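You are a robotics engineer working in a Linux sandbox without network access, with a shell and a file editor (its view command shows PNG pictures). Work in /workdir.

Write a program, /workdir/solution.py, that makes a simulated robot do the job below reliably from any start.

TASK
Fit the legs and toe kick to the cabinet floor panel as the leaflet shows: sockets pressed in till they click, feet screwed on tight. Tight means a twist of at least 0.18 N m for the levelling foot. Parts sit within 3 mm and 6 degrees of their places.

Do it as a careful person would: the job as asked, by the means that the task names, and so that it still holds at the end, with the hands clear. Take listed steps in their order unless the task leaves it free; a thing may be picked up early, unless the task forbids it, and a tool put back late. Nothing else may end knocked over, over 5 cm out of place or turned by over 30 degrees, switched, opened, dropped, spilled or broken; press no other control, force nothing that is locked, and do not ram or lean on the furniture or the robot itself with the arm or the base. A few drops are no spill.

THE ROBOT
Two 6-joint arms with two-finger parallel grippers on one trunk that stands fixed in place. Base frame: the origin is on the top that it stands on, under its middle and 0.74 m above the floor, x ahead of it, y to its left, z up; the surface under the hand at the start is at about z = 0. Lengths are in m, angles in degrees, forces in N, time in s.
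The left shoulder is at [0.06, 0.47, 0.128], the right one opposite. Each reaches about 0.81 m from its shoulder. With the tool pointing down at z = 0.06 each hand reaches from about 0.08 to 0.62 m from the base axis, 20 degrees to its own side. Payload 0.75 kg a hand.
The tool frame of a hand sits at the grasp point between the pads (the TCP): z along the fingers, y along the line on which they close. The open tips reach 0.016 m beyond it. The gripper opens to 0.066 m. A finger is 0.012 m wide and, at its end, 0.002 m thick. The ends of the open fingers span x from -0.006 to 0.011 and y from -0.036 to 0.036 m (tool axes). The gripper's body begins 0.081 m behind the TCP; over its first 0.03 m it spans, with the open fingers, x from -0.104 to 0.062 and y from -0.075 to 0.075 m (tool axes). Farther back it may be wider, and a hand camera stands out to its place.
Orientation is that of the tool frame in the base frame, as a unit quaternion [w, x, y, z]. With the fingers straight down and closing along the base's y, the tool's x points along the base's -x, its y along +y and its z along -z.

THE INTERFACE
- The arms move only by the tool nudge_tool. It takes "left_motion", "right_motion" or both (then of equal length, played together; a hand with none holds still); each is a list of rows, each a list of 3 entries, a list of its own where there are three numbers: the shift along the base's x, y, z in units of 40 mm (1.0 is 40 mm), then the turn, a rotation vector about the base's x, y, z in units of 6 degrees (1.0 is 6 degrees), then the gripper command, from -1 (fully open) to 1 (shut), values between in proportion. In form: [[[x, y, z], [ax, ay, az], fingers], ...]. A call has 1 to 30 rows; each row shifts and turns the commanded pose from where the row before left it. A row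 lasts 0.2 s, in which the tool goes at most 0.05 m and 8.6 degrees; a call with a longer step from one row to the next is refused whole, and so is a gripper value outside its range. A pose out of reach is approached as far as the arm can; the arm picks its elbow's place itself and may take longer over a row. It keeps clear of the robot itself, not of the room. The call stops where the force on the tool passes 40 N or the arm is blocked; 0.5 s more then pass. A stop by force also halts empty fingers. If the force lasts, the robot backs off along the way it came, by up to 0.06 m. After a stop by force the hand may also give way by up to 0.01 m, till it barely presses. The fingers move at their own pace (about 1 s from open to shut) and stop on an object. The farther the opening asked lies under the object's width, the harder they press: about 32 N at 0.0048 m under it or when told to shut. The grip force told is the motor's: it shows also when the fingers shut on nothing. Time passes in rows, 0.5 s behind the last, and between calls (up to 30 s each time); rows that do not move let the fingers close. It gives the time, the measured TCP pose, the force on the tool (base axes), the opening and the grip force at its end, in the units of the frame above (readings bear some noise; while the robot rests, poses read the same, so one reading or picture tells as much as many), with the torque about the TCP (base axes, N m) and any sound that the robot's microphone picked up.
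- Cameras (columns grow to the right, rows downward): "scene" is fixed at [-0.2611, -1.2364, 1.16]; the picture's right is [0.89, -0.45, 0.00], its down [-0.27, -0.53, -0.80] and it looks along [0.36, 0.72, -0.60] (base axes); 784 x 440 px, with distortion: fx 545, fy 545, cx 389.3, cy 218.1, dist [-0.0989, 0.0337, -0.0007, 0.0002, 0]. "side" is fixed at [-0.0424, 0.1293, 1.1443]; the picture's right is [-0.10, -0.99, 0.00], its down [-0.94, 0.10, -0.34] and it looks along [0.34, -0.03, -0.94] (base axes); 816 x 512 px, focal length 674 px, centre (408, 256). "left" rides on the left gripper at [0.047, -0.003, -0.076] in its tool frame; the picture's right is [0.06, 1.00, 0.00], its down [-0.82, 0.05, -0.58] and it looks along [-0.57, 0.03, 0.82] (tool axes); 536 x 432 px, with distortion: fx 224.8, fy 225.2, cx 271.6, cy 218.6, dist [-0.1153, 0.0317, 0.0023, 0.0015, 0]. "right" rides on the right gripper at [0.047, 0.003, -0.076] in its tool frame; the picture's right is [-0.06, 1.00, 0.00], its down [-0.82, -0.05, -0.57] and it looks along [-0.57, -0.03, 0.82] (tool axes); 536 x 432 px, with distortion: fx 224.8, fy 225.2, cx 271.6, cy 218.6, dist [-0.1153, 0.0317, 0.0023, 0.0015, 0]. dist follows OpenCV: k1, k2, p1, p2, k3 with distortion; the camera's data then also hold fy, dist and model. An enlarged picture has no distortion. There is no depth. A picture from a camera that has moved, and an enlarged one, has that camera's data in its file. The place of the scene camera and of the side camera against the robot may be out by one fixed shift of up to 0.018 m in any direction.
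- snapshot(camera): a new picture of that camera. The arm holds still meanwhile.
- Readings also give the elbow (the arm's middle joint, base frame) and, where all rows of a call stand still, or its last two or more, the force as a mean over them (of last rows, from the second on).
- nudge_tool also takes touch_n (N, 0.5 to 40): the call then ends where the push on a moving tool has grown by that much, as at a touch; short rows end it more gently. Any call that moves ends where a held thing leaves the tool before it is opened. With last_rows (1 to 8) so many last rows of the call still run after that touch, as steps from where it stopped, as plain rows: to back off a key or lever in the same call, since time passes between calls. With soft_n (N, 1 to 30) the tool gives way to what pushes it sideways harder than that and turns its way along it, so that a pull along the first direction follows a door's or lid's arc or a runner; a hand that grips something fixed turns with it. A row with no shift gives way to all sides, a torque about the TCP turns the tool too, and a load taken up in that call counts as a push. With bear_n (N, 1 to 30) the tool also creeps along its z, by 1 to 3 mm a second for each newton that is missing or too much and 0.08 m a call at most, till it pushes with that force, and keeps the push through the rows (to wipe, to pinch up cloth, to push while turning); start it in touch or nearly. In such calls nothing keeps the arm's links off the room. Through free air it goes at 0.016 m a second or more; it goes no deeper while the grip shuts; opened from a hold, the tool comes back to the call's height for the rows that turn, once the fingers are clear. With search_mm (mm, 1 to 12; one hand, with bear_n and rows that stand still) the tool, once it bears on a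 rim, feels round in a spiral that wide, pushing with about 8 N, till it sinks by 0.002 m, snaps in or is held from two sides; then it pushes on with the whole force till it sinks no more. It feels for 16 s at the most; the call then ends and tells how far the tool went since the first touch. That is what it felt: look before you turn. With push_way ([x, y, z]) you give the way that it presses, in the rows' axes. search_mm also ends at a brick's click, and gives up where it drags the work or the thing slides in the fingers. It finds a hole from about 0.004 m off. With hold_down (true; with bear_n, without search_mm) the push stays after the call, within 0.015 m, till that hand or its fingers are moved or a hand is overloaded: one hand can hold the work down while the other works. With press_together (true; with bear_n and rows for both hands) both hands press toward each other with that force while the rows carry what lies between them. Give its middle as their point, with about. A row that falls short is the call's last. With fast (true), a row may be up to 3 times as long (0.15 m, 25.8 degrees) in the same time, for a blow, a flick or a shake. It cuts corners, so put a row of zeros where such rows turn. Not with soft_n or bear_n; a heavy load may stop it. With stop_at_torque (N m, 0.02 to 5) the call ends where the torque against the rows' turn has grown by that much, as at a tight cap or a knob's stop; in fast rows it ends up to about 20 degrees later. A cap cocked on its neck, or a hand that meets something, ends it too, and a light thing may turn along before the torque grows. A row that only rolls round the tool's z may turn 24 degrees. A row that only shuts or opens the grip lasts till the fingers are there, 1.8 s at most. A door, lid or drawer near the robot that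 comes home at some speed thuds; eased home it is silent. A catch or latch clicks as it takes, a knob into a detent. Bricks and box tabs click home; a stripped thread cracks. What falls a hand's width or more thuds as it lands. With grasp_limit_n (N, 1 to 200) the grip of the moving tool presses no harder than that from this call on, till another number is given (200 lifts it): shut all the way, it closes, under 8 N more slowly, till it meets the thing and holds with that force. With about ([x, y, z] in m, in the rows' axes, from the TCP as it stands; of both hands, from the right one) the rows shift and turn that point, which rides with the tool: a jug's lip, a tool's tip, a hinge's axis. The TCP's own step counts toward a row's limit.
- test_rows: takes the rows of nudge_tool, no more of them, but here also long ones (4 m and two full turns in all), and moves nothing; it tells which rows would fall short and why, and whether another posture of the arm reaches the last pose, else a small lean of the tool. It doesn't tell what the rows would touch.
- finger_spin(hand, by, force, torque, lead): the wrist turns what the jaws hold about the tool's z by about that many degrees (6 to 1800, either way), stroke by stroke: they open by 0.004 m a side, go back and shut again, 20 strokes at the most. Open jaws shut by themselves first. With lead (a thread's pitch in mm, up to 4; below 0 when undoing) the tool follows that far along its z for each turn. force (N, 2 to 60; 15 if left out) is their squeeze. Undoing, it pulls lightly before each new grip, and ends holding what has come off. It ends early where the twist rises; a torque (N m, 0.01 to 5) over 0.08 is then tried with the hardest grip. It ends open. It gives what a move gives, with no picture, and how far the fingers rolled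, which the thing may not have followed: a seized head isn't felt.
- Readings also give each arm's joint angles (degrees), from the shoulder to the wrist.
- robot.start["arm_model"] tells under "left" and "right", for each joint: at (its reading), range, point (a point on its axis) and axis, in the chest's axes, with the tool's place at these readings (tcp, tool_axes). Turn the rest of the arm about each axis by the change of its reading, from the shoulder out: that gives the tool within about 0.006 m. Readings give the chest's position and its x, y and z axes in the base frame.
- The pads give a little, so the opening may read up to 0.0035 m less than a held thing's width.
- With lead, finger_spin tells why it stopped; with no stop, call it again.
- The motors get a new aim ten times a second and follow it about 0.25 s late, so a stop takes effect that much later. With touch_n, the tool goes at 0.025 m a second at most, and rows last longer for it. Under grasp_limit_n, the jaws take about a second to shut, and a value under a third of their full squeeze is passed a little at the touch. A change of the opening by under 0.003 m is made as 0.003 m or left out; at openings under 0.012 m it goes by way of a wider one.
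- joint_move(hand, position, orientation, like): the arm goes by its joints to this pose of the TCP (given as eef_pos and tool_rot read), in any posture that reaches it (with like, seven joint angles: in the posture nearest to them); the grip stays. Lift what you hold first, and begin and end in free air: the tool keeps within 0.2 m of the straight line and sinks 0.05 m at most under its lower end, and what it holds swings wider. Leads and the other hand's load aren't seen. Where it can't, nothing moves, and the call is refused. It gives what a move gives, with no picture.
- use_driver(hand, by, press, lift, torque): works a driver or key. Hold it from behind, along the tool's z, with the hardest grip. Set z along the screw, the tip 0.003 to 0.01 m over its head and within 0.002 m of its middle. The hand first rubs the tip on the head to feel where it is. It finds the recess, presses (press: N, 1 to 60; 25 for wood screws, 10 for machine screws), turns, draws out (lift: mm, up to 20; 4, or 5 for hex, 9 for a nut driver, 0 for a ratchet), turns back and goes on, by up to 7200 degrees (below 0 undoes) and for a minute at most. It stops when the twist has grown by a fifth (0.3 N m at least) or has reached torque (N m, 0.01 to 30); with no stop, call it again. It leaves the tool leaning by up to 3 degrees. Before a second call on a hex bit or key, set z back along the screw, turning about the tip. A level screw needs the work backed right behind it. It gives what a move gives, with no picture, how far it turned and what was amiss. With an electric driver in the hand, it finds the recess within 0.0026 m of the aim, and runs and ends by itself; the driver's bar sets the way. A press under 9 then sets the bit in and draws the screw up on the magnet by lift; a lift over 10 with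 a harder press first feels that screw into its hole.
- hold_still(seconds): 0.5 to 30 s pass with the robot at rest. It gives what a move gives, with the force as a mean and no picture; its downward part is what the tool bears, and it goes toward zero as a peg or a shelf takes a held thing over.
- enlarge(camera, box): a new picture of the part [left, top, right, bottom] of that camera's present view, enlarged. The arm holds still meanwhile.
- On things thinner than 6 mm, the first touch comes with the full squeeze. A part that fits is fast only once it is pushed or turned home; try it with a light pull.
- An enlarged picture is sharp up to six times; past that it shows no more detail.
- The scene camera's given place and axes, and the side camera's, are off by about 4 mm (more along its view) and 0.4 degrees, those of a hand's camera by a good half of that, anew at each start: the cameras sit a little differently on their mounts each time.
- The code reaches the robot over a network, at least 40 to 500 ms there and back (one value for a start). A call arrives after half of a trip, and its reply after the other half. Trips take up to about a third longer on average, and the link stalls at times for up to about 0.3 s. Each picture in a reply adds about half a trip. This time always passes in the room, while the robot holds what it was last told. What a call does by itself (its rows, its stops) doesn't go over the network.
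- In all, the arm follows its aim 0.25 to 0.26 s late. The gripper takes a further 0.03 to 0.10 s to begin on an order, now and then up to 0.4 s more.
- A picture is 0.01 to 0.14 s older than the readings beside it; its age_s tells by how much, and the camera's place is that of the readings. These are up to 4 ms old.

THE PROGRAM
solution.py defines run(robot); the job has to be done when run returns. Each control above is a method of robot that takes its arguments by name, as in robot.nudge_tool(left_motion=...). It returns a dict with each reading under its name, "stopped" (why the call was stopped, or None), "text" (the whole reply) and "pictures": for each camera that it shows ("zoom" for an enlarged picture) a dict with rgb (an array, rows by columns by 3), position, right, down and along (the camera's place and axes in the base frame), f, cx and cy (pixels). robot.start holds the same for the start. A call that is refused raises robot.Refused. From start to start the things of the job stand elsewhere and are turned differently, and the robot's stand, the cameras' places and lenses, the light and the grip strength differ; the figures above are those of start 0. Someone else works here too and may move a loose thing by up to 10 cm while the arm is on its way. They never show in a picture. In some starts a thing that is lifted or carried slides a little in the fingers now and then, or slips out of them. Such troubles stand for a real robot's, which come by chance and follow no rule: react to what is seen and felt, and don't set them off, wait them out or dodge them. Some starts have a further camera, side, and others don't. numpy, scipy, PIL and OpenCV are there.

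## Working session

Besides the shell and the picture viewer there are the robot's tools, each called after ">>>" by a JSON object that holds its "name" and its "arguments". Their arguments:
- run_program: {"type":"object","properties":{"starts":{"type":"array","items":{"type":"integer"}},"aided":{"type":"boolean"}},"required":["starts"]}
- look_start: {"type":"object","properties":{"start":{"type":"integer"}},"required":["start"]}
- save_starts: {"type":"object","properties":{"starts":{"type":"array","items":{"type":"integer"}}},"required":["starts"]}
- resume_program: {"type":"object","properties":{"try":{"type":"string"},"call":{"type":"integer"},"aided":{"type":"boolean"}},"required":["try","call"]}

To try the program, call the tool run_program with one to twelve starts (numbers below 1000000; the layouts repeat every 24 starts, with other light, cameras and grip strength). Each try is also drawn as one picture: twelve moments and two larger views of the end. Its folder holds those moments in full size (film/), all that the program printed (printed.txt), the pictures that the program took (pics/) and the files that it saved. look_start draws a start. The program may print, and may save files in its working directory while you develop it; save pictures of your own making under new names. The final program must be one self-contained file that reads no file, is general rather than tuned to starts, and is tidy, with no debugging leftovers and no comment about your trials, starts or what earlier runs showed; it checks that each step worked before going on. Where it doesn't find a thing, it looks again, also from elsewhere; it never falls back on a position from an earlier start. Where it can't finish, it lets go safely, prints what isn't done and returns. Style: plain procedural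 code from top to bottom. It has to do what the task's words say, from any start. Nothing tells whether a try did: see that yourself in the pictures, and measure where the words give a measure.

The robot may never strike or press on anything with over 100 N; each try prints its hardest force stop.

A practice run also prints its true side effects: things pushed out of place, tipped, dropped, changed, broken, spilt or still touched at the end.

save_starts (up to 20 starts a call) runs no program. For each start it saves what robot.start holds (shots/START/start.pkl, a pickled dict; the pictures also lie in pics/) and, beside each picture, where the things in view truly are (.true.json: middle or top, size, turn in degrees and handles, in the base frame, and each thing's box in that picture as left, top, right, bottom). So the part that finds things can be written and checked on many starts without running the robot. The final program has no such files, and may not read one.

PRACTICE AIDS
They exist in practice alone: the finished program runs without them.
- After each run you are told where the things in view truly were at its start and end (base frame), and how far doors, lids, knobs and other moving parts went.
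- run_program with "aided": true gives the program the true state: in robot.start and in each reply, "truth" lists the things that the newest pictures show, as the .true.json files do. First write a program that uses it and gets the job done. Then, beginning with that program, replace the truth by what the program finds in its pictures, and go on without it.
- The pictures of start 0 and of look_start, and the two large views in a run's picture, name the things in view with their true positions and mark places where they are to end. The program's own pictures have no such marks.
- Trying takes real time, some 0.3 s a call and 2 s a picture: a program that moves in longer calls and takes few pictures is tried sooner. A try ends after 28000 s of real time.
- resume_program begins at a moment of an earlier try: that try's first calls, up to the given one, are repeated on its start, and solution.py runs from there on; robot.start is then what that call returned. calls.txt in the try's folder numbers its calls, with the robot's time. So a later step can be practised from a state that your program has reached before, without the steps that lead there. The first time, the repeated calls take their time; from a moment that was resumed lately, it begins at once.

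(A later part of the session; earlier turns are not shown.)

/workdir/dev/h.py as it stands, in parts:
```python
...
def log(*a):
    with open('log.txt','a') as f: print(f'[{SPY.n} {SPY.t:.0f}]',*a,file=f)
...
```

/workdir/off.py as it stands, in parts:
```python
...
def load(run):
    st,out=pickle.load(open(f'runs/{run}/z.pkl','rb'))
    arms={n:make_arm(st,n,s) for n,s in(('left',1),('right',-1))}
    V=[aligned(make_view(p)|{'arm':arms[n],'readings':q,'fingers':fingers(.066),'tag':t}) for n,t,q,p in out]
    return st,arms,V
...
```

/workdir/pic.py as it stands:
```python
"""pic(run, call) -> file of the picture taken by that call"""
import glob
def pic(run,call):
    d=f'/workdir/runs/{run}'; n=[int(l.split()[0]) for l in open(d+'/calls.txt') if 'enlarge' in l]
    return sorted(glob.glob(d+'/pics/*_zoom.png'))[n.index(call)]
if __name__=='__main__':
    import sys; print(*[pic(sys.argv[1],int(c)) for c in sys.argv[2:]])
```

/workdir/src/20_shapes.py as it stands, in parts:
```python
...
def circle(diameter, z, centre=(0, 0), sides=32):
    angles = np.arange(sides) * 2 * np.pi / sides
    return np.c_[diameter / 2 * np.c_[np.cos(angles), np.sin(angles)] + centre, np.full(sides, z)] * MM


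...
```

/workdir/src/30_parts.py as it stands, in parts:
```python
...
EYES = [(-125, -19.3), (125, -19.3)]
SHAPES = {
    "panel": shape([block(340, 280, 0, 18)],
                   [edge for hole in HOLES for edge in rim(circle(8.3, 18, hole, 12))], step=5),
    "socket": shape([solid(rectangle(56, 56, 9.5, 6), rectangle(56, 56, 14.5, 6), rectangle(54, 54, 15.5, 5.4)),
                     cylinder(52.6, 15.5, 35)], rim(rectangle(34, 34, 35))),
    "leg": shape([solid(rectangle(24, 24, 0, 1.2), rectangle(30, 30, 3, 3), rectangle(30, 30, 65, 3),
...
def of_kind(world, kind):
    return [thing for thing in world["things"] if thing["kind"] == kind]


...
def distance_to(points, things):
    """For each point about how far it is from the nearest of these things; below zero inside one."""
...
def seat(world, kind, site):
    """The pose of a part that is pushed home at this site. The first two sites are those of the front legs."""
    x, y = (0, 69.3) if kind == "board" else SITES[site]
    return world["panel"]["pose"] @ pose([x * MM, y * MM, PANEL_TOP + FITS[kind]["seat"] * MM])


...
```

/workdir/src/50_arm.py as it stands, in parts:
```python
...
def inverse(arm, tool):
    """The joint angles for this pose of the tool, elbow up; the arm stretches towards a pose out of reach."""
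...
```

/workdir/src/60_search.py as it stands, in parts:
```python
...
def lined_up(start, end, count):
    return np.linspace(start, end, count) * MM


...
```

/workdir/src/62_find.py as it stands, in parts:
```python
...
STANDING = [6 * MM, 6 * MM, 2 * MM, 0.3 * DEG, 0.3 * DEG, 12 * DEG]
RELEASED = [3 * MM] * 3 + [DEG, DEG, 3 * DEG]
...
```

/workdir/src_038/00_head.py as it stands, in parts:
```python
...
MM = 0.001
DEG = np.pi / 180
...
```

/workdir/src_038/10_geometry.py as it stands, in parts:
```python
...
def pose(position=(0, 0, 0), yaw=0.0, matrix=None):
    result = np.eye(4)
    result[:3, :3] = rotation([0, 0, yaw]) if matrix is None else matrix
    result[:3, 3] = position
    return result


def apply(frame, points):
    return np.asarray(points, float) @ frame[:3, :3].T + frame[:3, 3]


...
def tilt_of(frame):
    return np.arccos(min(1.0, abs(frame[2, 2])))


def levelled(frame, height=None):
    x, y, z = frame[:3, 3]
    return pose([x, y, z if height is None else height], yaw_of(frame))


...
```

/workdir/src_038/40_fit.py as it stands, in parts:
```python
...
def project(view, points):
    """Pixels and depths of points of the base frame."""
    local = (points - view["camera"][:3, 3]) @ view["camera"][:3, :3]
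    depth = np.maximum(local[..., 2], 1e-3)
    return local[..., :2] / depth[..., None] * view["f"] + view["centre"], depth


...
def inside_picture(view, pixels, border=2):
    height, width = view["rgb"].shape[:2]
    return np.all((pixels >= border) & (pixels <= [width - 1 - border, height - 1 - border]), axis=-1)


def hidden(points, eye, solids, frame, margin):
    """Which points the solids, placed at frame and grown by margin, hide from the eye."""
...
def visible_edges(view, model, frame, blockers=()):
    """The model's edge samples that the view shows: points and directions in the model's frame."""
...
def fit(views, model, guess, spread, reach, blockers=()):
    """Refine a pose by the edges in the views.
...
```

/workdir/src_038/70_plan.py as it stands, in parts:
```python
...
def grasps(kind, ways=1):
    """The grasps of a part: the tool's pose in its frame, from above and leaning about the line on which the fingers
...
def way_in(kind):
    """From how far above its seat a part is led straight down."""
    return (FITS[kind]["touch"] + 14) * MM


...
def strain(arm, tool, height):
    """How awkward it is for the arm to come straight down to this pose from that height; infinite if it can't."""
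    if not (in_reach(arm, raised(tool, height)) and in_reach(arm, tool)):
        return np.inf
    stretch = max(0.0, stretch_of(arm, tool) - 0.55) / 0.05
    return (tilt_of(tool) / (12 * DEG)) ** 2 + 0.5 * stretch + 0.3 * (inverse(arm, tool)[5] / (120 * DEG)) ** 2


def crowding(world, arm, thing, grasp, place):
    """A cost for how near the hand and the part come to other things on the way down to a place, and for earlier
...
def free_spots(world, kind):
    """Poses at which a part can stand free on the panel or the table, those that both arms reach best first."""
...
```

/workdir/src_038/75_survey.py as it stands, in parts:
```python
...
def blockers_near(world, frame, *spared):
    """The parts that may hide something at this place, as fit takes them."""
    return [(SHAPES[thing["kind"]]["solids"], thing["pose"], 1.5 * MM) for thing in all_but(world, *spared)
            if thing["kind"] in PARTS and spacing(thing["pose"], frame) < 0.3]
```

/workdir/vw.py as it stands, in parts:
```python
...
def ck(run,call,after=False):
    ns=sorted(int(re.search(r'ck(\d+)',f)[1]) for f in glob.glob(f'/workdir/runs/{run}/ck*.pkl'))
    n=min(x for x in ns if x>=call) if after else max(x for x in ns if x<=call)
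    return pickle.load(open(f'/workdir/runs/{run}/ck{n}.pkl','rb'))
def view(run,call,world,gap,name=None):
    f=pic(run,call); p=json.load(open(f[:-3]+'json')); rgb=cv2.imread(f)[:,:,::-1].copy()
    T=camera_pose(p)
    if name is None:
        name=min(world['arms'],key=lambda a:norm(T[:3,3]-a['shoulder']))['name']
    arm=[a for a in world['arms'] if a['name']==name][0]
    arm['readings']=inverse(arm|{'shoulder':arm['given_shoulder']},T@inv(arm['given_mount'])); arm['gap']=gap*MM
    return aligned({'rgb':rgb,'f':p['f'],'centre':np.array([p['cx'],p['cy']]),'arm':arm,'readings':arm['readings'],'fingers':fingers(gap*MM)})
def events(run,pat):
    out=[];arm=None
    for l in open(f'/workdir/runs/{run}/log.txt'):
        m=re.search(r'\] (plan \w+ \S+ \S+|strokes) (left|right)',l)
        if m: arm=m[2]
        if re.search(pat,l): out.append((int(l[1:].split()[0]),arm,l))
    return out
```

```bash
cd /workdir && cat src/00_head.py src/10_geometry.py src/50_arm.py src/65_calib.py
```

```text
"""Fits sockets, legs, clips, toe kick and feet to a cabinet floor panel, guided by the hand cameras."""

from functools import cache

import cv2
import numpy as np
from numpy.linalg import inv, norm
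from scipy.optimize import least_squares
from scipy.spatial import ConvexHull
from scipy.spatial.transform import Rotation

MM = 0.001
DEG = np.pi / 180
UP = np.array([0.0, 0.0, 1.0])
FAINT_EDGE = 0.008


# ---------------------------------------------------------------- poses (4 x 4 matrices, metres)

def rotation(vector):
    return cv2.Rodrigues(np.asarray(vector, float))[0]


def pose(position=(0, 0, 0), yaw=0.0, matrix=None):
    result = np.eye(4)
    result[:3, :3] = rotation([0, 0, yaw]) if matrix is None else matrix
    result[:3, 3] = position
    return result


def apply(frame, points):
    return np.asarray(points, float) @ frame[:3, :3].T + frame[:3, 3]


def difference(to, start):
    """Shift and rotation vector, in base axes, that lead from one pose to another."""
    turn = Rotation.from_matrix(to[:3, :3] @ start[:3, :3].T).as_rotvec()
    return np.r_[to[:3, 3] - start[:3, 3], turn]


def displaced(frame, step):
    return pose(frame[:3, 3] + step[:3], matrix=rotation(step[3:]) @ frame[:3, :3])


def raised(frame, height):
    return pose([0, 0, height]) @ frame


def turned(frame, vector, about):
    """The pose rotated by a rotation vector about a point of the base frame."""
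    matrix = rotation(vector)
    return pose(about - matrix @ about, matrix=matrix) @ frame


def yaw_of(frame):
    return np.arctan2(frame[1, 0] - frame[0, 1], frame[0, 0] + frame[1, 1])


def tilt_of(frame):
    return np.arccos(min(1.0, abs(frame[2, 2])))


def levelled(frame, height=None):
    x, y, z = frame[:3, 3]
    return pose([x, y, z if height is None else height], yaw_of(frame))


def wrapped(angle, period=2 * np.pi):
    return (angle + period / 2) % period - period / 2


def spacing(one, other):
    return norm(one[:2, 3] - other[:2, 3])


# ---------------------------------------------------------------- the arms

UPPER_ARM = np.array([0.05955, 0.0, 0.3])
FOREARM = 0.3
WRIST_TO_TOOL = 0.1998
LONGEST_REACH = 0.596
JOINT_RANGES = np.array([[-168, 168], [-97, 64], [25, 172], [-100, 100], [12, 119], [-167, 167]]) * DEG
JOINT_PLAY = np.array([0.3, 0.55, 0.38, 0.09, 0.07, 0.2]) * DEG
JOINT_STIFFNESS = np.array([100, 265, 227, 40, 45, 30])
JOINT_SAG = np.array([0, 2.1, 1.9, 3.0, 3.5, 0]) * DEG
WIDEST_GAP = 66 * MM
LEFT_CAMERA_PLACE = np.array([47, -2.85, -75.55]) * MM


def pitch(angle):
    return pose(matrix=rotation([0, angle, 0]))


def forward(arm, joints):
    """The tool's pose at these six joint angles."""
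    spin = -arm["side"]
    elbow = pose(arm["shoulder"], spin * joints[0]) @ pitch(joints[1]) @ pose(UPPER_ARM) @ pitch(joints[2])
    wrist = elbow @ pose(FOREARM * UP, spin * joints[3]) @ pitch(joints[4])
    return wrist @ pose(WRIST_TO_TOOL * UP, spin * joints[5])


def levers(arm, joints, point=(0, 0, 0)):
    """How a point of the tool moves with each joint: one row for each."""
    spot = apply(forward(arm, joints), point)
    return np.array([apply(forward(arm, joints + 1e-4 * unit), point) - spot for unit in np.eye(6)]) / 1e-4


def wrist_of(tool):
    return tool[:3, 3] - WRIST_TO_TOOL * tool[:3, 2]


def wrist_angles(arm, joints, orientation):
    """The last three joint angles that, after the first three of these, give the tool this orientation."""
    spin = -arm["side"]
    rest = rotation([0, -joints[1] - joints[2], 0]) @ rotation([0, 0, -spin * joints[0]]) @ orientation
    return [spin * np.arctan2(rest[1, 2], rest[0, 2]), np.arccos(np.clip(rest[2, 2], -1, 1)),
            spin * np.arctan2(rest[2, 1], -rest[2, 0])]


def inverse(arm, tool):
    """The joint angles for this pose of the tool, elbow up; the arm stretches towards a pose out of reach."""
    x, y, z = wrist_of(tool) - arm["shoulder"]
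    upper, kink = norm(UPPER_ARM), np.arctan2(UPPER_ARM[0], UPPER_ARM[2])
    bend = np.arccos(np.clip((x * x + y * y + z * z - upper ** 2 - FOREARM ** 2) / (2 * upper * FOREARM), -1, 1))
    lean = np.arctan2(np.hypot(x, y), z) - np.arctan2(FOREARM * np.sin(bend), upper + FOREARM * np.cos(bend))
    joints = [-arm["side"] * np.arctan2(y, x), lean - kink, bend + kink]
    return np.r_[joints, wrist_angles(arm, joints, tool[:3, :3])]


def stretch_of(arm, tool):
    return norm(wrist_of(tool) - arm["shoulder"])


def in_reach(arm, tool):
    if stretch_of(arm, tool) > LONGEST_REACH:
        return False
    joints = inverse(arm, tool)
    return np.all((joints > JOINT_RANGES[:, 0]) & (joints < JOINT_RANGES[:, 1]))


def tool_down(position, yaw):
    """Fingers straight down, with the camera looking along the heading yaw."""
    return pose(position, yaw) @ pitch(np.pi)


def camera_pose(picture):
    axes = np.c_[picture["right"], picture["down"], picture["along"]]
    return pose(picture["position"], matrix=Rotation.from_matrix(axes).as_matrix())


def tool_reading(reply, name):
    turn = Rotation.from_quat(np.roll(reply[name + "_tool_rot"], -1))
    return pose(reply[name + "_eef_pos"], matrix=turn.as_matrix())


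def make_arm(start, name, side):
    """An arm's state. The true joint angles are the readings plus the offsets, found by calibration.

    The place that a picture gives for its camera is out by one fixed shift in the base frame.
    """
    lens, tool = start["pictures"][name], tool_reading(start, name)
    mount = pose(LEFT_CAMERA_PLACE * [1, side, 1], matrix=(inv(tool) @ camera_pose(lens))[:3, :3])
    shoulder = np.array([0.06, 0.47 * side, 0.128])
    arm = {"name": name, "side": side, "given_shoulder": shoulder, "shoulder": shoulder, "given_mount": mount,
           "mount": mount, "offsets": np.zeros(6), "play": np.zeros(6), "opening": WIDEST_GAP, "load": None,
           "clicked": False, "lens": lens, "lens_shift": lens["position"] - (tool @ mount)[:3, 3]}
    note_readings(arm, start)
    return arm


def note_readings(arm, reply):
    """Take the joint angles from a reply, and refine them by the tool's position, which reads more finely."""
    name, nominal = arm["name"], arm | {"shoulder": arm["given_shoulder"]}
    joints = np.delete(reply[name + "_joint angles"], 2) * DEG
    slopes, miss = levers(nominal, joints), reply[name + "_eef_pos"] - forward(nominal, joints)[:3, 3]
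    arm["readings"] = joints + slopes @ np.linalg.solve(slopes.T @ slopes + 0.15 ** 2 * np.eye(3), miss)
    arm["gap"] = reply[name + "_finger_gap"]


def joints_of(arm):
    return arm["readings"] + arm["offsets"]


def tool_of(arm):
    return forward(arm, joints_of(arm))


def command_for(arm, readings, play):
    """The commanded pose at which the joints rest at these readings: ahead by their play, and above by their sag."""
    return forward(arm, readings + play + JOINT_SAG * levers(arm, readings, -0.11 * UP)[:, 2])


def row(arm, step=np.zeros(6)):
    closure = 1 - 2 * arm["opening"] / WIDEST_GAP
    return [(step[:3] / (40 * MM)).tolist(), (step[3:] / (6 * DEG)).tolist(), float(closure)]


def nudge(robot, arm, rows, **options):
    reply = robot.nudge_tool(**{arm["name"] + "_motion": rows}, **options)
    note_readings(arm, reply)
    arm["clicked"] |= "snap" in reply["text"]
    if reply["stopped"]:
        arm["play"] = np.zeros(6)
    return reply


def rows_along(arm, path, pace=1.0):
    """Rows that lead through these joint angles. Each joint is led ahead by its play, so that it follows at once."""
    rows, joints = [], joints_of(arm)
    command = command_for(arm, arm["readings"], arm["play"])
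    for goal in path:
        whole = difference(forward(arm, goal), forward(arm, joints))
        count = int(max(norm(whole[:3]) / (36 * MM), np.abs(goal - joints).max() / (8.2 * DEG)) / pace) + 1
        moving = np.abs(goal - joints) > np.maximum(JOINT_PLAY / 8, 0.02 * DEG)
        arm["play"] = np.where(moving, np.sign(goal - joints) * JOINT_PLAY, arm["play"])
        for between in np.linspace(joints, goal, count + 1)[1:]:
            following = command_for(arm, between - arm["offsets"], arm["play"])
            step = difference(following, command)
            parts = int(max(norm(step[:3]) / (49 * MM), norm(step[3:]) / (8.5 * DEG)) / max(pace, 1)) + 1
            rows += [row(arm, step / parts)] * parts
            command = following
        joints = goal
    return rows


def move(robot, arm, path, pace=1.0, rest=1, **options):
    """Lead the arm through a list of joint angles. Gives the last reply, which tells whether it was stopped."""
    if pace > 1:
        options["fast"] = True
    # Where a joint moves little, what it falls short by shows its play; not so while a nearly straight elbow swings.
    telling = (np.abs(path[-1] - joints_of(arm)) < 1.5 * DEG) | [True, False, False, False, False, False]
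    telling[1] &= telling[2] or min(path[-1][2], joints_of(arm)[2]) > 55 * DEG
    q0, p0 = joints_of(arm), arm["play"]  #dbg
    rows = rows_along(arm, path, pace) + [row(arm)] * rest
    for first in range(0, len(rows), 30):
        reply = nudge(robot, arm, rows[first:first + 30], **options)
        if reply["stopped"]:
            return reply
    MOVES.append((SPY.n, arm["name"], q0, p0, list(path), arm["play"], joints_of(arm), reply[arm["name"] + "_ft_force"], arm["load"] is not None))  #dbg
    arm["play"] = np.clip(arm["play"] + telling * (path[-1] - joints_of(arm)), -JOINT_PLAY, JOINT_PLAY)
    return reply


def line(arm, start, goal):
    """Joint angles along the straight line from one pose of the tool to another."""
    step = difference(goal, start)
    count = int(max(norm(step[:3]) / (18 * MM), norm(step[3:]) / (6 * DEG))) + 1
    return [inverse(arm, displaced(start, step * share)) for share in np.linspace(0, 1, count + 1)[1:]]


def go_straight(robot, arm, goal, rest=1):
    """Tells whether the tool got there unhindered."""
    return not move(robot, arm, line(arm, tool_of(arm), goal), 0.6, rest)["stopped"]


def swung(arm, joints, goal, point):
    """These joint angles with the wrist, which has the least play, swung so that a point of the tool is where the goal
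    has it. Also gives the angle of that swing."""
    spot = apply(goal, point)
    planned, actual = wrist_of(goal) - spot, wrist_of(forward(arm, joints)) - spot
    swing = np.cross(planned, actual) / norm(planned) / norm(actual)
    return np.r_[joints[:3], wrist_angles(arm, joints, rotation(swing) @ goal[:3, :3])], norm(swing)


def settle(robot, arm, goal, point, tolerance):
    """Bring the tool to the goal so that a point that rides with it is within the tolerance, seen from above."""
    before = np.full(3, np.inf)
    for _ in range(6):
        tool = tool_of(arm)
        miss, turn = apply(goal, point) - apply(tool, point), difference(goal, tool)[3:]
        log('    settle', miss / MM, turn / DEG, arm["play"] / DEG)  #dbg
        log('    short:', [l for l in SPY.last["text"].split("\n") if 'short' in l]) if norm(miss) > 12 * MM else None  #dbg
        level, upright = abs(miss[2]) < 2 * MM, norm(turn[:2]) < 1.2 * DEG and abs(turn[2]) < 0.6 * DEG
        hindered = norm(miss) > 18 * MM or norm(miss) > 6 * MM and norm(miss - before) < 1 * MM
        if hindered or level and upright and norm(miss[:2]) < tolerance:
            break
        before = miss
        joints, swing = swung(arm, joints_of(arm), goal, point)
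        if move(robot, arm, [joints if level and swing < 0.9 * DEG else inverse(arm, goal)], rest=2)["stopped"]:
            return False
    miss = apply(goal, point) - apply(tool_of(arm), point)
    return norm(miss[:2]) < 4 * MM and abs(miss[2]) < 6 * MM


def urge(robot, arm, change):
    """Change the motors' aims by these angles. What the joints don't follow stays in their play, as a push."""
    aim = arm["readings"] + arm["play"]
    step = difference(*(command_for(arm, arm["readings"], arm["play"] + more) for more in (change, 0)))
    parts = int(max(norm(step[:3]) / (20 * MM), norm(step[3:]) / (4 * DEG))) + 1
    reply = nudge(robot, arm, [row(arm, step / parts)] * parts + [row(arm)] * 2)
    if not reply["stopped"]:
        arm["play"] = aim + change - arm["readings"]
    return reply


def set_fingers(robot, arm, opening):
    arm["opening"] = opening
    return nudge(robot, arm, [row(arm)])


def look(robot, arm, around=None):
    """A view from the arm's camera: all of it, or enlarged round some points of the base frame."""
    lens = arm["lens"]
    size = np.array(lens["rgb"].shape[1::-1])
    low, high = np.zeros(2), size
    if around is not None:
        local = apply(inv(tool_of(arm) @ arm["mount"]), around)
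        flat = np.clip(local[:, :2] / np.maximum(local[:, 2:], 0.01), -1.5, 1.5)
        pixels = flat * (1 + lens["dist"][0] * np.minimum(np.sum(flat ** 2, axis=1), 1))[:, None] * lens["f"]
        half = size * np.clip(np.max(np.ptp(pixels, axis=0) / size) / 2 + 0.04, 0.1, 0.5)
        middle = np.clip((pixels.min(axis=0) + pixels.max(axis=0)) / 2 + [lens["cx"], lens["cy"]], half, size - half)
        low, high = middle - half, middle + half
    t0 = tool_of(arm)  #dbg
    picture = robot.enlarge(camera=arm["name"], box=[int(edge) for edge in (*low, *high)])["pictures"]["zoom"]
    tool = pose(-arm["lens_shift"]) @ camera_pose(picture) @ inv(arm["given_mount"])
    arm["readings"] = inverse(arm | {"shoulder": arm["given_shoulder"]}, tool)
    log('  crept', rel(tool_of(arm), t0)) if norm(rel(tool_of(arm), t0)[:3]) > 0.8 else None  #dbg
    return aligned({"rgb": picture["rgb"], "f": picture["f"], "centre": np.array([picture["cx"], picture["cy"]]),
                    "arm": arm, "readings": arm["readings"], "fingers": fingers(arm["gap"])})


def aligned(view):
    """The view with its camera and the fingers in it placed by the arm's present calibration."""
    arm = view["arm"]
    tool = forward(arm, view["readings"] + arm["offsets"])
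    return view | {"camera": tool @ arm["mount"], "blockers": [(view["fingers"], tool, 2 * MM)]}


# ---------------------------------------------------------------- calibration

def hole_marks(view, frame):
    """The panel's holes that show as dark spots where this pose puts them: their places on it and their pixels."""
    holes = np.c_[HOLES, np.full(len(HOLES), PANEL_TOP / MM)] * MM
    pixels, depth = project(view, apply(frame, holes))
    shown = inside_picture(view, pixels, 14) & ~hidden(apply(frame, holes), view["camera"][:3, 3], *view["blockers"][0])
    marks = []
    for hole, pixel, radius in zip(holes[shown], pixels[shown], 8 * MM * view["f"] / depth[shown]):
        size = 2 * int(radius + 1) + 1
        patch = cv2.getRectSubPix(view["rgb"][..., 2].astype(np.float32), (size, size), tuple(pixel))
        dark = np.clip((0.85 - patch / np.percentile(patch, 75)) / 0.4, 0, 1)
        offsets = np.arange(size) - size // 2
        shift = np.array([dark.sum(axis=0) @ offsets, dark.sum(axis=1) @ offsets]) / max(dark.sum(), 1e-6)
        if dark.max() > 0.4 and dark.mean() < 0.4 and norm(shift) < radius / 3:
            marks.append(np.r_[hole, pixel + shift])
    return np.array(marks) if len(marks) >= max(6, 0.7 * shown.sum()) else None


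def sight_panel(view, guess, search=True):
    """The panel's pose in one view and the marks of its holes, or None."""
    def guesses():
        yield guess
        for place, _ in candidates([view], "panel", 3, {}) if search else ():
            yield from (place, place @ pose(yaw=np.pi))

    for start in guesses():
        for reach in (8 * MM, 20 * MM):
            frame, share = fit([view], SHAPES["panel"], start, [25 * MM] * 3 + [6 * DEG] * 3, reach)
            marks = hole_marks(view, frame) if share > 0.7 else None
            if marks is not None:
                return frame, marks
    return None


def calibrate(arms, panel, sightings):
    """Find the joint offsets, the camera mounts and the panel's place that explain all sightings of its holes."""
    def set_up(values):
        for arm, own in zip(arms, values[3:].reshape(2, 15)):
            arm.update(offsets=own[:6], shoulder=arm["given_shoulder"] + own[6:9],
                       mount=displaced(arm["given_mount"], own[9:]))
        return pose([*values[:2], 0], values[2])

    def misfit(values):
        place = set_up(values)
        misses = [project(aligned(view), apply(place, marks[:, :3]))[0] - marks[:, 3:] for view, marks in sightings]
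        return np.r_[np.concatenate(misses).ravel() / 0.4, values[3:] / spread]

    offsets, shoulder = [0.6 * DEG] * 3 + [3 * DEG] * 3, [8 * MM, 8 * MM, 1.5 * MM]
    spread = np.tile(offsets + shoulder + [2.5 * MM] * 3 + [0.25 * DEG] * 3, 2)
    start = least_squares(misfit, np.r_[panel[:2, 3], yaw_of(panel), np.zeros(30)], x_scale=0.01, max_nfev=10).x
    return set_up(least_squares(misfit, start, x_scale=0.01, loss="soft_l1", f_scale=2, max_nfev=10).x)
```

```bash
cd /workdir && nproc && cat > d4.py <<'EOF'
from vw import *
import sys,glob
from multiprocessing import Pool
def one(d):
    run=d[5:]; out=[]
    if not os.path.exists(d+'/log.txt'): return out
    for i,(c,arm,l) in enumerate(events(run,'across')):
        try:
            w=ck(run,c); b=of_kind(w,'board')
            if not b: continue
            b=b[0]; v=view(run,c,w,46)
        except Exception as e:
            print(run,c,e); continue
        ins=[x for x in events(run,'inserted board') if x[0]<c]
        g=levelled(seat(w,'board',0) if ins else b['pose'])
        v['blockers']=v['blockers']+blockers_near(w,g,b)
        v={k:x for k,x in v.items() if k!='arm'}
        out.append((run,c,bool(ins),g,v))
    return out
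import os
if __name__=='__main__':
    ds=[d for p in ('034','038','041') for d in sorted(glob.glob(f'runs/{p}_*'))]
    with Pool(4) as p: r=sum(p.map(one,ds),[])
    pickle.dump(r,open('across.pkl','wb')); print(len(r))
EOF
time python d4.py 2>&1 | tail -20
```

```text
2
034_start77 431 list index out of range
034_start77 433 list index out of range
034_start77 464 list index out of range
034_start77 708 list index out of range
034_start78 408 list index out of range
034_start78 433 list index out of range
034_start78 698 list index out of range
034_start79 391 list index out of range
034_start79 417 list index out of range
034_start79 671 list index out of range
034_start88 399 list index out of range
034_start88 422 list index out of range
034_start88 702 list index out of range
034_start94 400 list index out of range
034_start94 424 list index out of range
034_start94 686 list index out of range
034_start95 424 list index out of range
034_start95 451 list index out of range
034_start95 720 list index out of range
100
real	0m1.931s
user	0m2.271s
sys	0m0.392s
```

```bash
cd /workdir && df -h . | tail -1; cat > d5.py <<'EOF'
from vw import *
from multiprocessing import Pool
np.set_printoptions(suppress=True,linewidth=220,precision=2)
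def pts(view,frame):
    def tones(points):
        pixels = project(view, points)[0]
        columns, rows = np.round(pixels[inside_picture(view, pixels)]).astype(int).T
        return view["rgb"][rows, columns].astype(float)
    points = apply(frame, np.concatenate([circle(13, 46, eye, 8) for eye in EYES]))
    for blocker in [(SHAPES["board"]["solids"][:1], frame, MM), *view["blockers"]]:
        points = points[~hidden(points, view["camera"][:3, 3], *blocker)]
    wood = tones(apply(frame, lined_up((-160, 0, 92), (160, 0, 92), 20)))
    return tones(points), np.median(wood,axis=0)
def one(e):
    run,c,ins,g,v=e
    res=[]
    for t in (0,np.pi):
        for s in range(-30,31,6):
            f,q=fit([v],SHAPES['board'],g@pose([s*MM,0,0],t),RELEASED if ins else STANDING,7*MM)
            res.append((t,s,f,q/.62,*pts(v,f)))
    return res
if __name__=='__main__':
    r=pickle.load(open('across.pkl','rb'))
    with Pool(2) as p: R=p.map(one,r)
    pickle.dump(R,open('acrossfits.pkl','wb'))
EOF
time OMP_NUM_THREADS=1 python d5.py && cat > d6.py <<'EOF'
from vw import *
np.set_printoptions(suppress=True,linewidth=250,precision=2)
r=pickle.load(open('across.pkl','rb')); R=pickle.load(open('acrossfits.pkl','rb'))
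for (run,c,ins,g,v),res in zip(r,R):
    s=f'{run[:3]}/{run[9:]} {c} {int(ins)}'
    for t in (0,np.pi):
        b=max([x for x in res if x[0]==t],key=lambda x:x[3]+.03*np.sum(x[4][:,0]<.6*x[5][0]))
        s+=f' | q{b[3]:.2f} '+''.join(str(min(9,int(x*10))) for x in b[4][:,0]/b[5][0]).ljust(16)
    print(s,b[5].astype(int))
EOF
python d6.py
```

```text
/dev/vda        252G  8.4G   73G  11% /
038/105 488 0 | q1.22                  | q0.84 7777766668887666 [207 149  91]
038/105 508 0 | q1.28 2222222201211133 | q1.34                  [247 183 118]
038/105 511 0 | q1.28 1121022222222222 | q1.31                  [217 167 106]
038/105 538 1 | q1.24 222211222        | q1.48                  [221 169 107]
038/105 832 1 | q1.33 11111            | q1.47                  [202 155  97]
038/106 425 0 | q0.98 2222222200111121 | q0.91 76               [218 178 130]
038/106 455 1 | q1.30 11111213         | q1.45                  [218 175 118]
038/106 789 1 | q1.31 11111            | q1.39                  [204 162 109]
038/106 792 1 | q1.31 00111            | q1.42                  [227 180 121]
038/106 815 1 | q1.29 10111            | q1.40                  [221 178 120]
038/106 830 1 | q1.32 10111            | q1.43                  [214 172 116]
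038/106 833 1 | q1.30 11111            | q1.39                  [230 183 124]
038/106 850 1 | q1.30 111111           | q1.39                  [231 184 125]
038/106 865 1 | q1.33 10111            | q1.42                  [228 182 123]
038/106 868 1 | q1.32 11111            | q1.42                  [236 189 128]
038/106 886 1 | q1.05 11111            | q1.22                  [216 172 116]
038/107 348 0 | q1.07 2211222201111121 | q1.07                  [227 178 119]
038/107 378 1 | q1.20 31221111         | q1.44                  [216 167 109]
038/107 650 1 | q1.31 1111             | q1.48                  [233 177 116]
038/108 420 0 | q1.00 3222333301111222 | q0.96 777555           [199 157  99]
038/108 449 1 | q1.26 111121111        | q0.91                  [172 130  78]
038/108 732 1 | q1.32 111111           | q1.45                  [176 131  79]
038/110 401 0 | q1.07 2223333301111222 | q0.94 777666           [204 159 107]
038/110 424 1 | q1.36                  | q0.93 6666665566666555 [234 187 124]
038/110 702 1 | q1.44                  | q0.99 6666665666666555 [240 190 126]
038/113 382 0 | q1.13 3333333311111211 | q1.08 6777655555       [205 167 116]
038/113 398 0 | q1.20 1111112100201112 | q1.37                  [202 158 108]
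038/113 401 0 | q1.26 1110021111111222 | q1.39                  [181 140  90]
038/113 430 1 | q1.18 122211222        | q1.38                  [177 135  86]
038/113 701 1 | q1.27 11111            | q1.43                  [174 135  84]
038/114 369 0 | q1.00 2222222201111121 | q0.96                  [217 179 125]
038/114 393 1 | q1.25 22222211112      | q1.41                  [220 180 122]
038/114 396 1 | q1.26 11121111         | q1.47                  [208 170 112]
038/114 408 1 | q1.25 2112211112       | q1.39                  [210 172 116]
038/114 680 1 | q1.29 111112           | q1.48                  [211 172 117]
038/115 332 0 | q1.03 2222222221031121 | q1.19                  [226 173 118]
038/115 358 1 | q1.25 522122211        | q1.48                  [225 169 112]
038/115 674 1 | q0.85 2111             | q0.91                  [201 151  98]
038/116 464 0 | q1.14 3223333301111222 | q1.06 777555           [201 163 110]
038/116 492 1 | q1.27 1111222111       | q1.45                  [188 149  95]
038/116 772 1 | q1.34 111              | q1.48                  [183 144  93]
038/117 420 0 | q0.94 2222222201101110 | q0.97 8878888865456666 [211 172 120]
038/117 439 0 | q1.21 1111221101221112 | q1.22                  [199 162 113]
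038/117 442 0 | q1.14 1020022122222222 | q1.15                  [220 170 110]
038/117 466 1 | q1.04                  | q0.71 7777777778887777 [201 152  96]
038/117 799 1 | q0.97                  | q0.68 7788877777777777 [207 158  99]
038/97 356 0 | q1.13 2221223211211222 | q1.17                  [219 175 115]
038/97 379 1 | q1.32 1322222111       | q1.51                  [211 166 109]
038/97 647 1 | q1.35 1111             | q1.46                  [209 164 107]
038/98 457 0 | q1.40                  | q0.93 6777655466666454 [206 158 105]
038/98 472 0 | q1.15 2212222201211122 | q1.24                  [205 152  96]
038/98 475 0 | q1.13 1120022122112222 | q1.28                  [203 148  92]
038/98 501 1 | q1.29                  | q0.88 8788876787887767 [218 158  95]
038/98 825 1 | q1.12                  | q0.77 7777766777777667 [235 171 102]
041/120 395 0 | q1.16 2222322201201222 | q1.12 76               [207 166 111]
041/120 420 1 | q1.32 111114112        | q1.53                  [200 156  99]
041/120 730 1 | q1.33 211              | q1.45                  [206 161 103]
041/122 415 0 | q1.43                  | q0.96 6777655567776454 [210 148  90]
041/122 435 0 | q1.25 2212222201211122 | q1.35                  [209 145  86]
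041/122 438 0 | q1.10 1020022121122222 | q1.20                  [201 155 101]
041/122 461 1 | q1.15                  | q0.80 7787776777777667 [221 170 110]
041/122 809 1 | q1.02                  | q0.69 7777665677777656 [222 170 110]
041/123 417 0 | q1.21 3333444401101222 | q1.13 6666654555       [254 201 128]
041/123 435 0 | q1.27 1110021130122123 | q1.39                  [244 198 130]
041/123 438 0 | q1.15                  | q0.78 8878777778887767 [231 187 122]
041/123 466 1 | q1.21 2212222          | q1.45                  [219 165 102]
041/123 759 1 | q1.27 111              | q1.46                  [220 169 102]
041/124 408 0 | q1.16                  | q0.85 5556565444444333 [242 187 119]
041/124 431 1 | q1.39                  | q0.95 6666665666666656 [255 207 134]
041/124 705 1 | q1.44                  | q0.99 6666665666666656 [254 205 131]
041/125 400 0 | q1.13 2222222201111112 | q1.15 777666           [238 188 126]
041/125 425 1 | q1.21 21111211112      | q1.40                  [196 146  93]
041/125 700 1 | q1.32 11111            | q1.42                  [219 165 107]
041/128 371 0 | q1.38                  | q0.94 7888666678987778 [210 166 111]
041/128 403 1 | q1.23 1211221111       | q1.34                  [185 140  88]
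041/128 667 1 | q1.29 11111            | q1.38                  [218 166 109]
041/129 411 0 | q1.31                  | q0.91 7888766768876555 [217 172 124]
041/129 426 0 | q1.25 2222222201221233 | q1.22                  [246 200 144]
041/129 429 0 | q1.10 1121022122222222 | q1.09                  [244 188 129]
041/129 458 1 | q1.16 22211122         | q1.31                  [236 182 121]
041/129 715 1 | q1.25 11111            | q1.32                  [247 189 126]
041/130 398 0 | q0.98 2222222200111121 | q0.93 76               [161 127  85]
041/130 428 1 | q1.36 1111113211       | q1.50                  [210 165 109]
041/130 432 1 | q1.14                  | q0.77 6677666667777666 [194 150 102]
041/130 445 1 | q1.00                  | q0.69 7777766677777767 [204 158 106]
041/130 783 1 | q1.10                  | q0.73 7777766677777666 [212 164 111]
041/133 453 0 | q1.12 2222222200101111 | q1.10 787676           [205 162 109]
041/133 479 1 | q1.31 11102            | q1.39                  [190 143  89]
041/133 740 1 | q1.35 01101            | q1.40                  [198 149  92]
041/135 385 0 | q0.93 3333333301111222 | q0.89 777555           [215 166 105]
041/135 415 1 | q1.23 11131211         | q1.47                  [214 162  97]
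041/135 698 1 | q1.33 2111             | q1.46                  [206 156  93]
041/136 376 0 | q1.10 1111121100111111 | q1.19                  [205 165 112]
041/136 398 1 | q1.16 2111311211       | q1.26                  [195 152  98]
041/136 679 1 | q1.15 1111             | q1.22                  [186 144  92]
041/142 499 0 | q1.05 999999           | q0.92 4444444422232333 [255 255 195]
041/142 501 0 | q0.97 3333344321222222 | q1.09 999788           [255 253 176]
041/142 503 0 | q1.14 999999           | q0.99 4444444473222359 [255 255 188]
041/142 505 0 | q1.11 999888           | q0.96 4334444494211299 [255 255 185]
041/142 533 1 | q1.26                  | q1.12 2222222211332234 [255 254 179]
real	0m32.222s
user	1m0.023s
sys	0m0.213s
```

```bash
cd /workdir && cat > d6.py <<'EOF'
from vw import *
np.set_printoptions(suppress=True,linewidth=250,precision=2)
r=pickle.load(open('across.pkl','rb')); R=pickle.load(open('acrossfits.pkl','rb'))
B=SHAPES['board']; sm=B['samples']; EY=B|{'samples':sm[sm[:,1]<-8.2*MM]}
seen=set()
for (run,c,ins,g,v),res in zip(r,R):
    key=(run,ins)
    if key in seen and not run.endswith('142'): continue
    seen.add(key)
    s=f'{run[:3]}/{run[9:]} {c} {int(ins)}'
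    for t in (0,np.pi):
        b=max([x for x in res if x[0]==t],key=lambda x:x[3]+.03*np.sum(x[4][:,0]<.5*x[5][0]))
        n=len(visible_edges(v,EY,b[2],v['blockers']))
        es=fit([v],EY,b[2],[1e-5]*6,1.5*MM)[1]
        warm=np.log((b[4][:,0]+6)/(b[4][:,2]+6))/np.log((b[5][0]+6)/(b[5][2]+6))
        s+=f' | q{b[3]:.2f} n{n:3d} e{es:.2f} '+''.join(str(min(9,max(0,int(x*10)))) for x in warm).ljust(16)
    print(s)
EOF
python d6.py
```

```text
038/105 488 0 | q1.22 n  0 e0.00                  | q0.84 n159 e0.05 6555666654445566
038/105 538 1 | q1.24 n146 e0.38 332333423        | q1.48 n  0 e0.00                 
038/106 425 0 | q0.98 n162 e0.49 4455445599567955 | q0.91 n 30 e0.09 99              
038/106 455 1 | q1.30 n132 e0.58 05391393         | q1.45 n  0 e0.00                 
038/107 348 0 | q1.07 n162 e0.58 4456434498378763 | q1.07 n  0 e0.00                 
038/107 378 1 | q1.20 n134 e0.65 94233335         | q1.44 n  0 e0.00                 
038/108 420 0 | q1.00 n164 e0.44 4234433477567654 | q0.96 n 36 e0.04 999999          
038/108 449 1 | q1.26 n142 e0.63 922335454        | q0.91 n  0 e0.00                 
038/110 401 0 | q1.07 n164 e0.58 4444544469498744 | q0.94 n 41 e0.05 999999          
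038/110 424 1 | q1.36 n  0 e0.00                  | q0.93 n159 e0.04 3444444444444444
038/113 382 0 | q1.13 n171 e0.52 2333323354256333 | q1.02 n 68 e0.09 8999878887      
038/113 430 1 | q1.18 n150 e0.54 321233223        | q1.38 n  0 e0.00                 
038/114 369 0 | q1.00 n162 e0.56 2223212364247542 | q0.96 n 19 e0.01                 
038/114 393 1 | q1.25 n140 e0.64 91121222142      | q1.41 n  0 e0.00                 
038/115 332 0 | q1.03 n163 e0.42 4545444495999767 | q1.19 n 19 e0.23                 
038/115 358 1 | q1.25 n139 e0.57 943443345        | q1.48 n  0 e0.00                 
038/116 464 0 | q1.14 n165 e0.55 1123211186357642 | q1.06 n 41 e0.02 999999          
038/116 492 1 | q1.27 n151 e0.45 2227211324       | q1.45 n  0 e0.00                 
038/117 420 0 | q0.94 n172 e0.42 2111102292344414 | q0.97 n 83 e0.05 9989899999999999
038/117 466 1 | q1.04 n  0 e0.00                  | q0.71 n159 e0.03 3333333344334334
038/97 356 0 | q1.13 n162 e0.65 3358223497497663 | q1.17 n  9 e0.35                 
038/97 379 1 | q1.32 n145 e0.56 3932223345       | q1.51 n  0 e0.00                 
038/98 457 0 | q1.40 n  4 e0.00                  | q0.93 n162 e0.03 2222388832223999
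038/98 501 1 | q1.29 n  0 e0.00                  | q0.88 n160 e0.04 3334444444333344
041/120 395 0 | q1.16 n161 e0.57 3233223398388673 | q1.12 n 26 e0.16 97              
041/120 420 1 | q1.32 n137 e0.56 323329432        | q1.53 n  0 e0.00                 
041/122 415 0 | q1.43 n  0 e0.00                  | q0.96 n162 e0.03 5444599955555999
041/122 461 1 | q1.15 n  0 e0.00                  | q0.80 n160 e0.02 3323333333333333
041/123 417 0 | q1.21 n172 e0.62 3333333397497643 | q1.13 n 65 e0.07 9999999999      
041/123 466 1 | q1.21 n131 e0.36 3343333          | q1.45 n  0 e0.00                 
041/124 408 0 | q1.16 n 10 e0.04                  | q0.85 n160 e0.07 5555899944444897
041/124 431 1 | q1.39 n  0 e0.00                  | q0.95 n159 e0.02 4444444445445444
041/125 400 0 | q1.13 n164 e0.62 2433434389559665 | q1.15 n 41 e0.04 999999          
041/125 425 1 | q1.21 n141 e0.43 33313355353      | q1.40 n  0 e0.00                 
041/128 371 0 | q1.38 n 10 e0.51                  | q0.94 n162 e0.03 7666899987778999
041/128 403 1 | q1.23 n149 e0.61 4932244435       | q1.34 n  0 e0.00                 
041/129 411 0 | q1.31 n  0 e0.00                  | q0.91 n159 e0.06 4333444432223565
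041/129 458 1 | q1.16 n147 e0.59 32254322         | q1.31 n  0 e0.00                 
041/130 398 0 | q0.98 n162 e0.49 3223323278347544 | q0.93 n 30 e0.02 99              
041/130 428 1 | q1.36 n130 e0.63 3353832265       | q1.50 n  0 e0.00                 
041/133 453 0 | q1.12 n163 e0.64 4456443489799774 | q1.10 n 35 e0.08 999999          
041/133 479 1 | q1.31 n118 e0.61 33363            | q1.39 n  0 e0.00                 
041/135 385 0 | q0.93 n164 e0.42 4335533377457664 | q0.89 n 41 e0.02 999999          
041/135 415 1 | q1.23 n147 e0.55 43893343         | q1.47 n  0 e0.00                 
041/136 376 0 | q1.10 n162 e0.55 5444543498347663 | q1.19 n 10 e0.08                 
041/136 398 1 | q1.16 n133 e0.59 9215943213       | q1.26 n  0 e0.00                 
041/142 499 0 | q1.05 n 41 e0.04 999999           | q0.92 n163 e0.45 7799777699979998
041/142 501 0 | q0.97 n163 e0.44 5586545678669995 | q1.09 n 35 e0.01 999999          
041/142 503 0 | q1.14 n 41 e0.03 999999           | q0.99 n163 e0.26 6786766799899799
041/142 505 0 | q1.11 n 35 e0.04 999999           | q0.96 n164 e0.26 5676567799799799
041/142 533 1 | q1.26 n  0 e0.00                  | q1.12 n161 e0.45 5344433395447654
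```

```bash
cd /workdir && cat > d7.py <<'EOF'
from vw import *
np.set_printoptions(suppress=True,linewidth=250,precision=3)
w=pickle.load(open('runs/041_start142/ck533.pkl','rb'))
b=of_kind(w,'board')[0]; print(b['pose'],b['site'],seat(w,'board',0))
pl=seat(w,'board',0)
for arm in w['arms']:
    for g in grasps('board'):
        if abs(tilt_of(g['tool']))>9*DEG: continue
        print(arm['name'],round(tilt_of(g['tool'])/DEG),[round(x,2) for x in (strain(arm,b['pose']@g['tool'],.045),strain(arm,pl@g['tool'],way_in('board')),crowding(w,arm,b,g,b['pose']),crowding(w,arm,b,g,pl))],inverse(arm,b['pose']@g['tool'])[5]/DEG,inverse(arm,pl@g['tool'])[5]/DEG)
print(len(free_spots(w,'board')))
for t in w['things']:
    if t['kind']=='clip': print(t['pose'][:3,3],distance_to(apply(b['pose'],SHAPES['board']['samples'][:,:3]),[t]).min())
EOF
python d7.py
```

```text
[[-0.021  1.     0.     0.259]
 [-1.    -0.021 -0.     0.054]
 [-0.     0.     1.     0.018]
 [ 0.     0.     0.     1.   ]] None [[ 0.023 -1.    -0.001  0.255]
 [ 1.     0.023 -0.     0.055]
 [ 0.    -0.001  1.     0.019]
 [ 0.     0.     0.     1.   ]]
left 0 [np.float64(0.02), np.float64(0.49), inf, np.float64(2.37)] -27.45267213626509 152.80131393639215
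left 8 [np.float64(0.46), np.float64(0.91), inf, np.float64(2.37)] -25.342402151500625 149.42527549202325
left 8 [np.float64(0.46), np.float64(0.94), inf, np.float64(2.37)] -30.828260609207458 154.91870069498782
left 0 [np.float64(0.48), np.float64(0.02), inf, np.float64(2.37)] 152.5473278637349 -27.19868606360787
left 8 [np.float64(0.91), np.float64(0.46), inf, np.float64(2.37)] 149.17173939079254 -25.0812993050122
left 8 [np.float64(0.94), np.float64(0.46), inf, np.float64(2.37)] 154.6575978484994 -30.574724507976764
right 0 [inf, np.float64(0.34), inf, np.float64(2.37)] 161.00910597428177 -18.429846718811227
right 8 [np.float64(1.04), inf, inf, np.float64(2.37)] 159.50365040743816 -18.433220310958625
right 8 [inf, np.float64(0.51), inf, np.float64(2.37)] 161.02294253259575 -19.88839791660737
right 0 [inf, np.float64(0.87), inf, np.float64(2.37)] -18.990894025718223 161.5701532811888
right 8 [inf, np.float64(1.04), inf, np.float64(2.37)] -18.97705746740424 160.11160208339265
right 8 [np.float64(0.52), inf, inf, np.float64(2.37)] -20.496349592561824 161.56677968904137
12
[0.315 0.179 0.045] 0.01731061453841222
[ 0.309 -0.071  0.045] 0.01670026161550385
```

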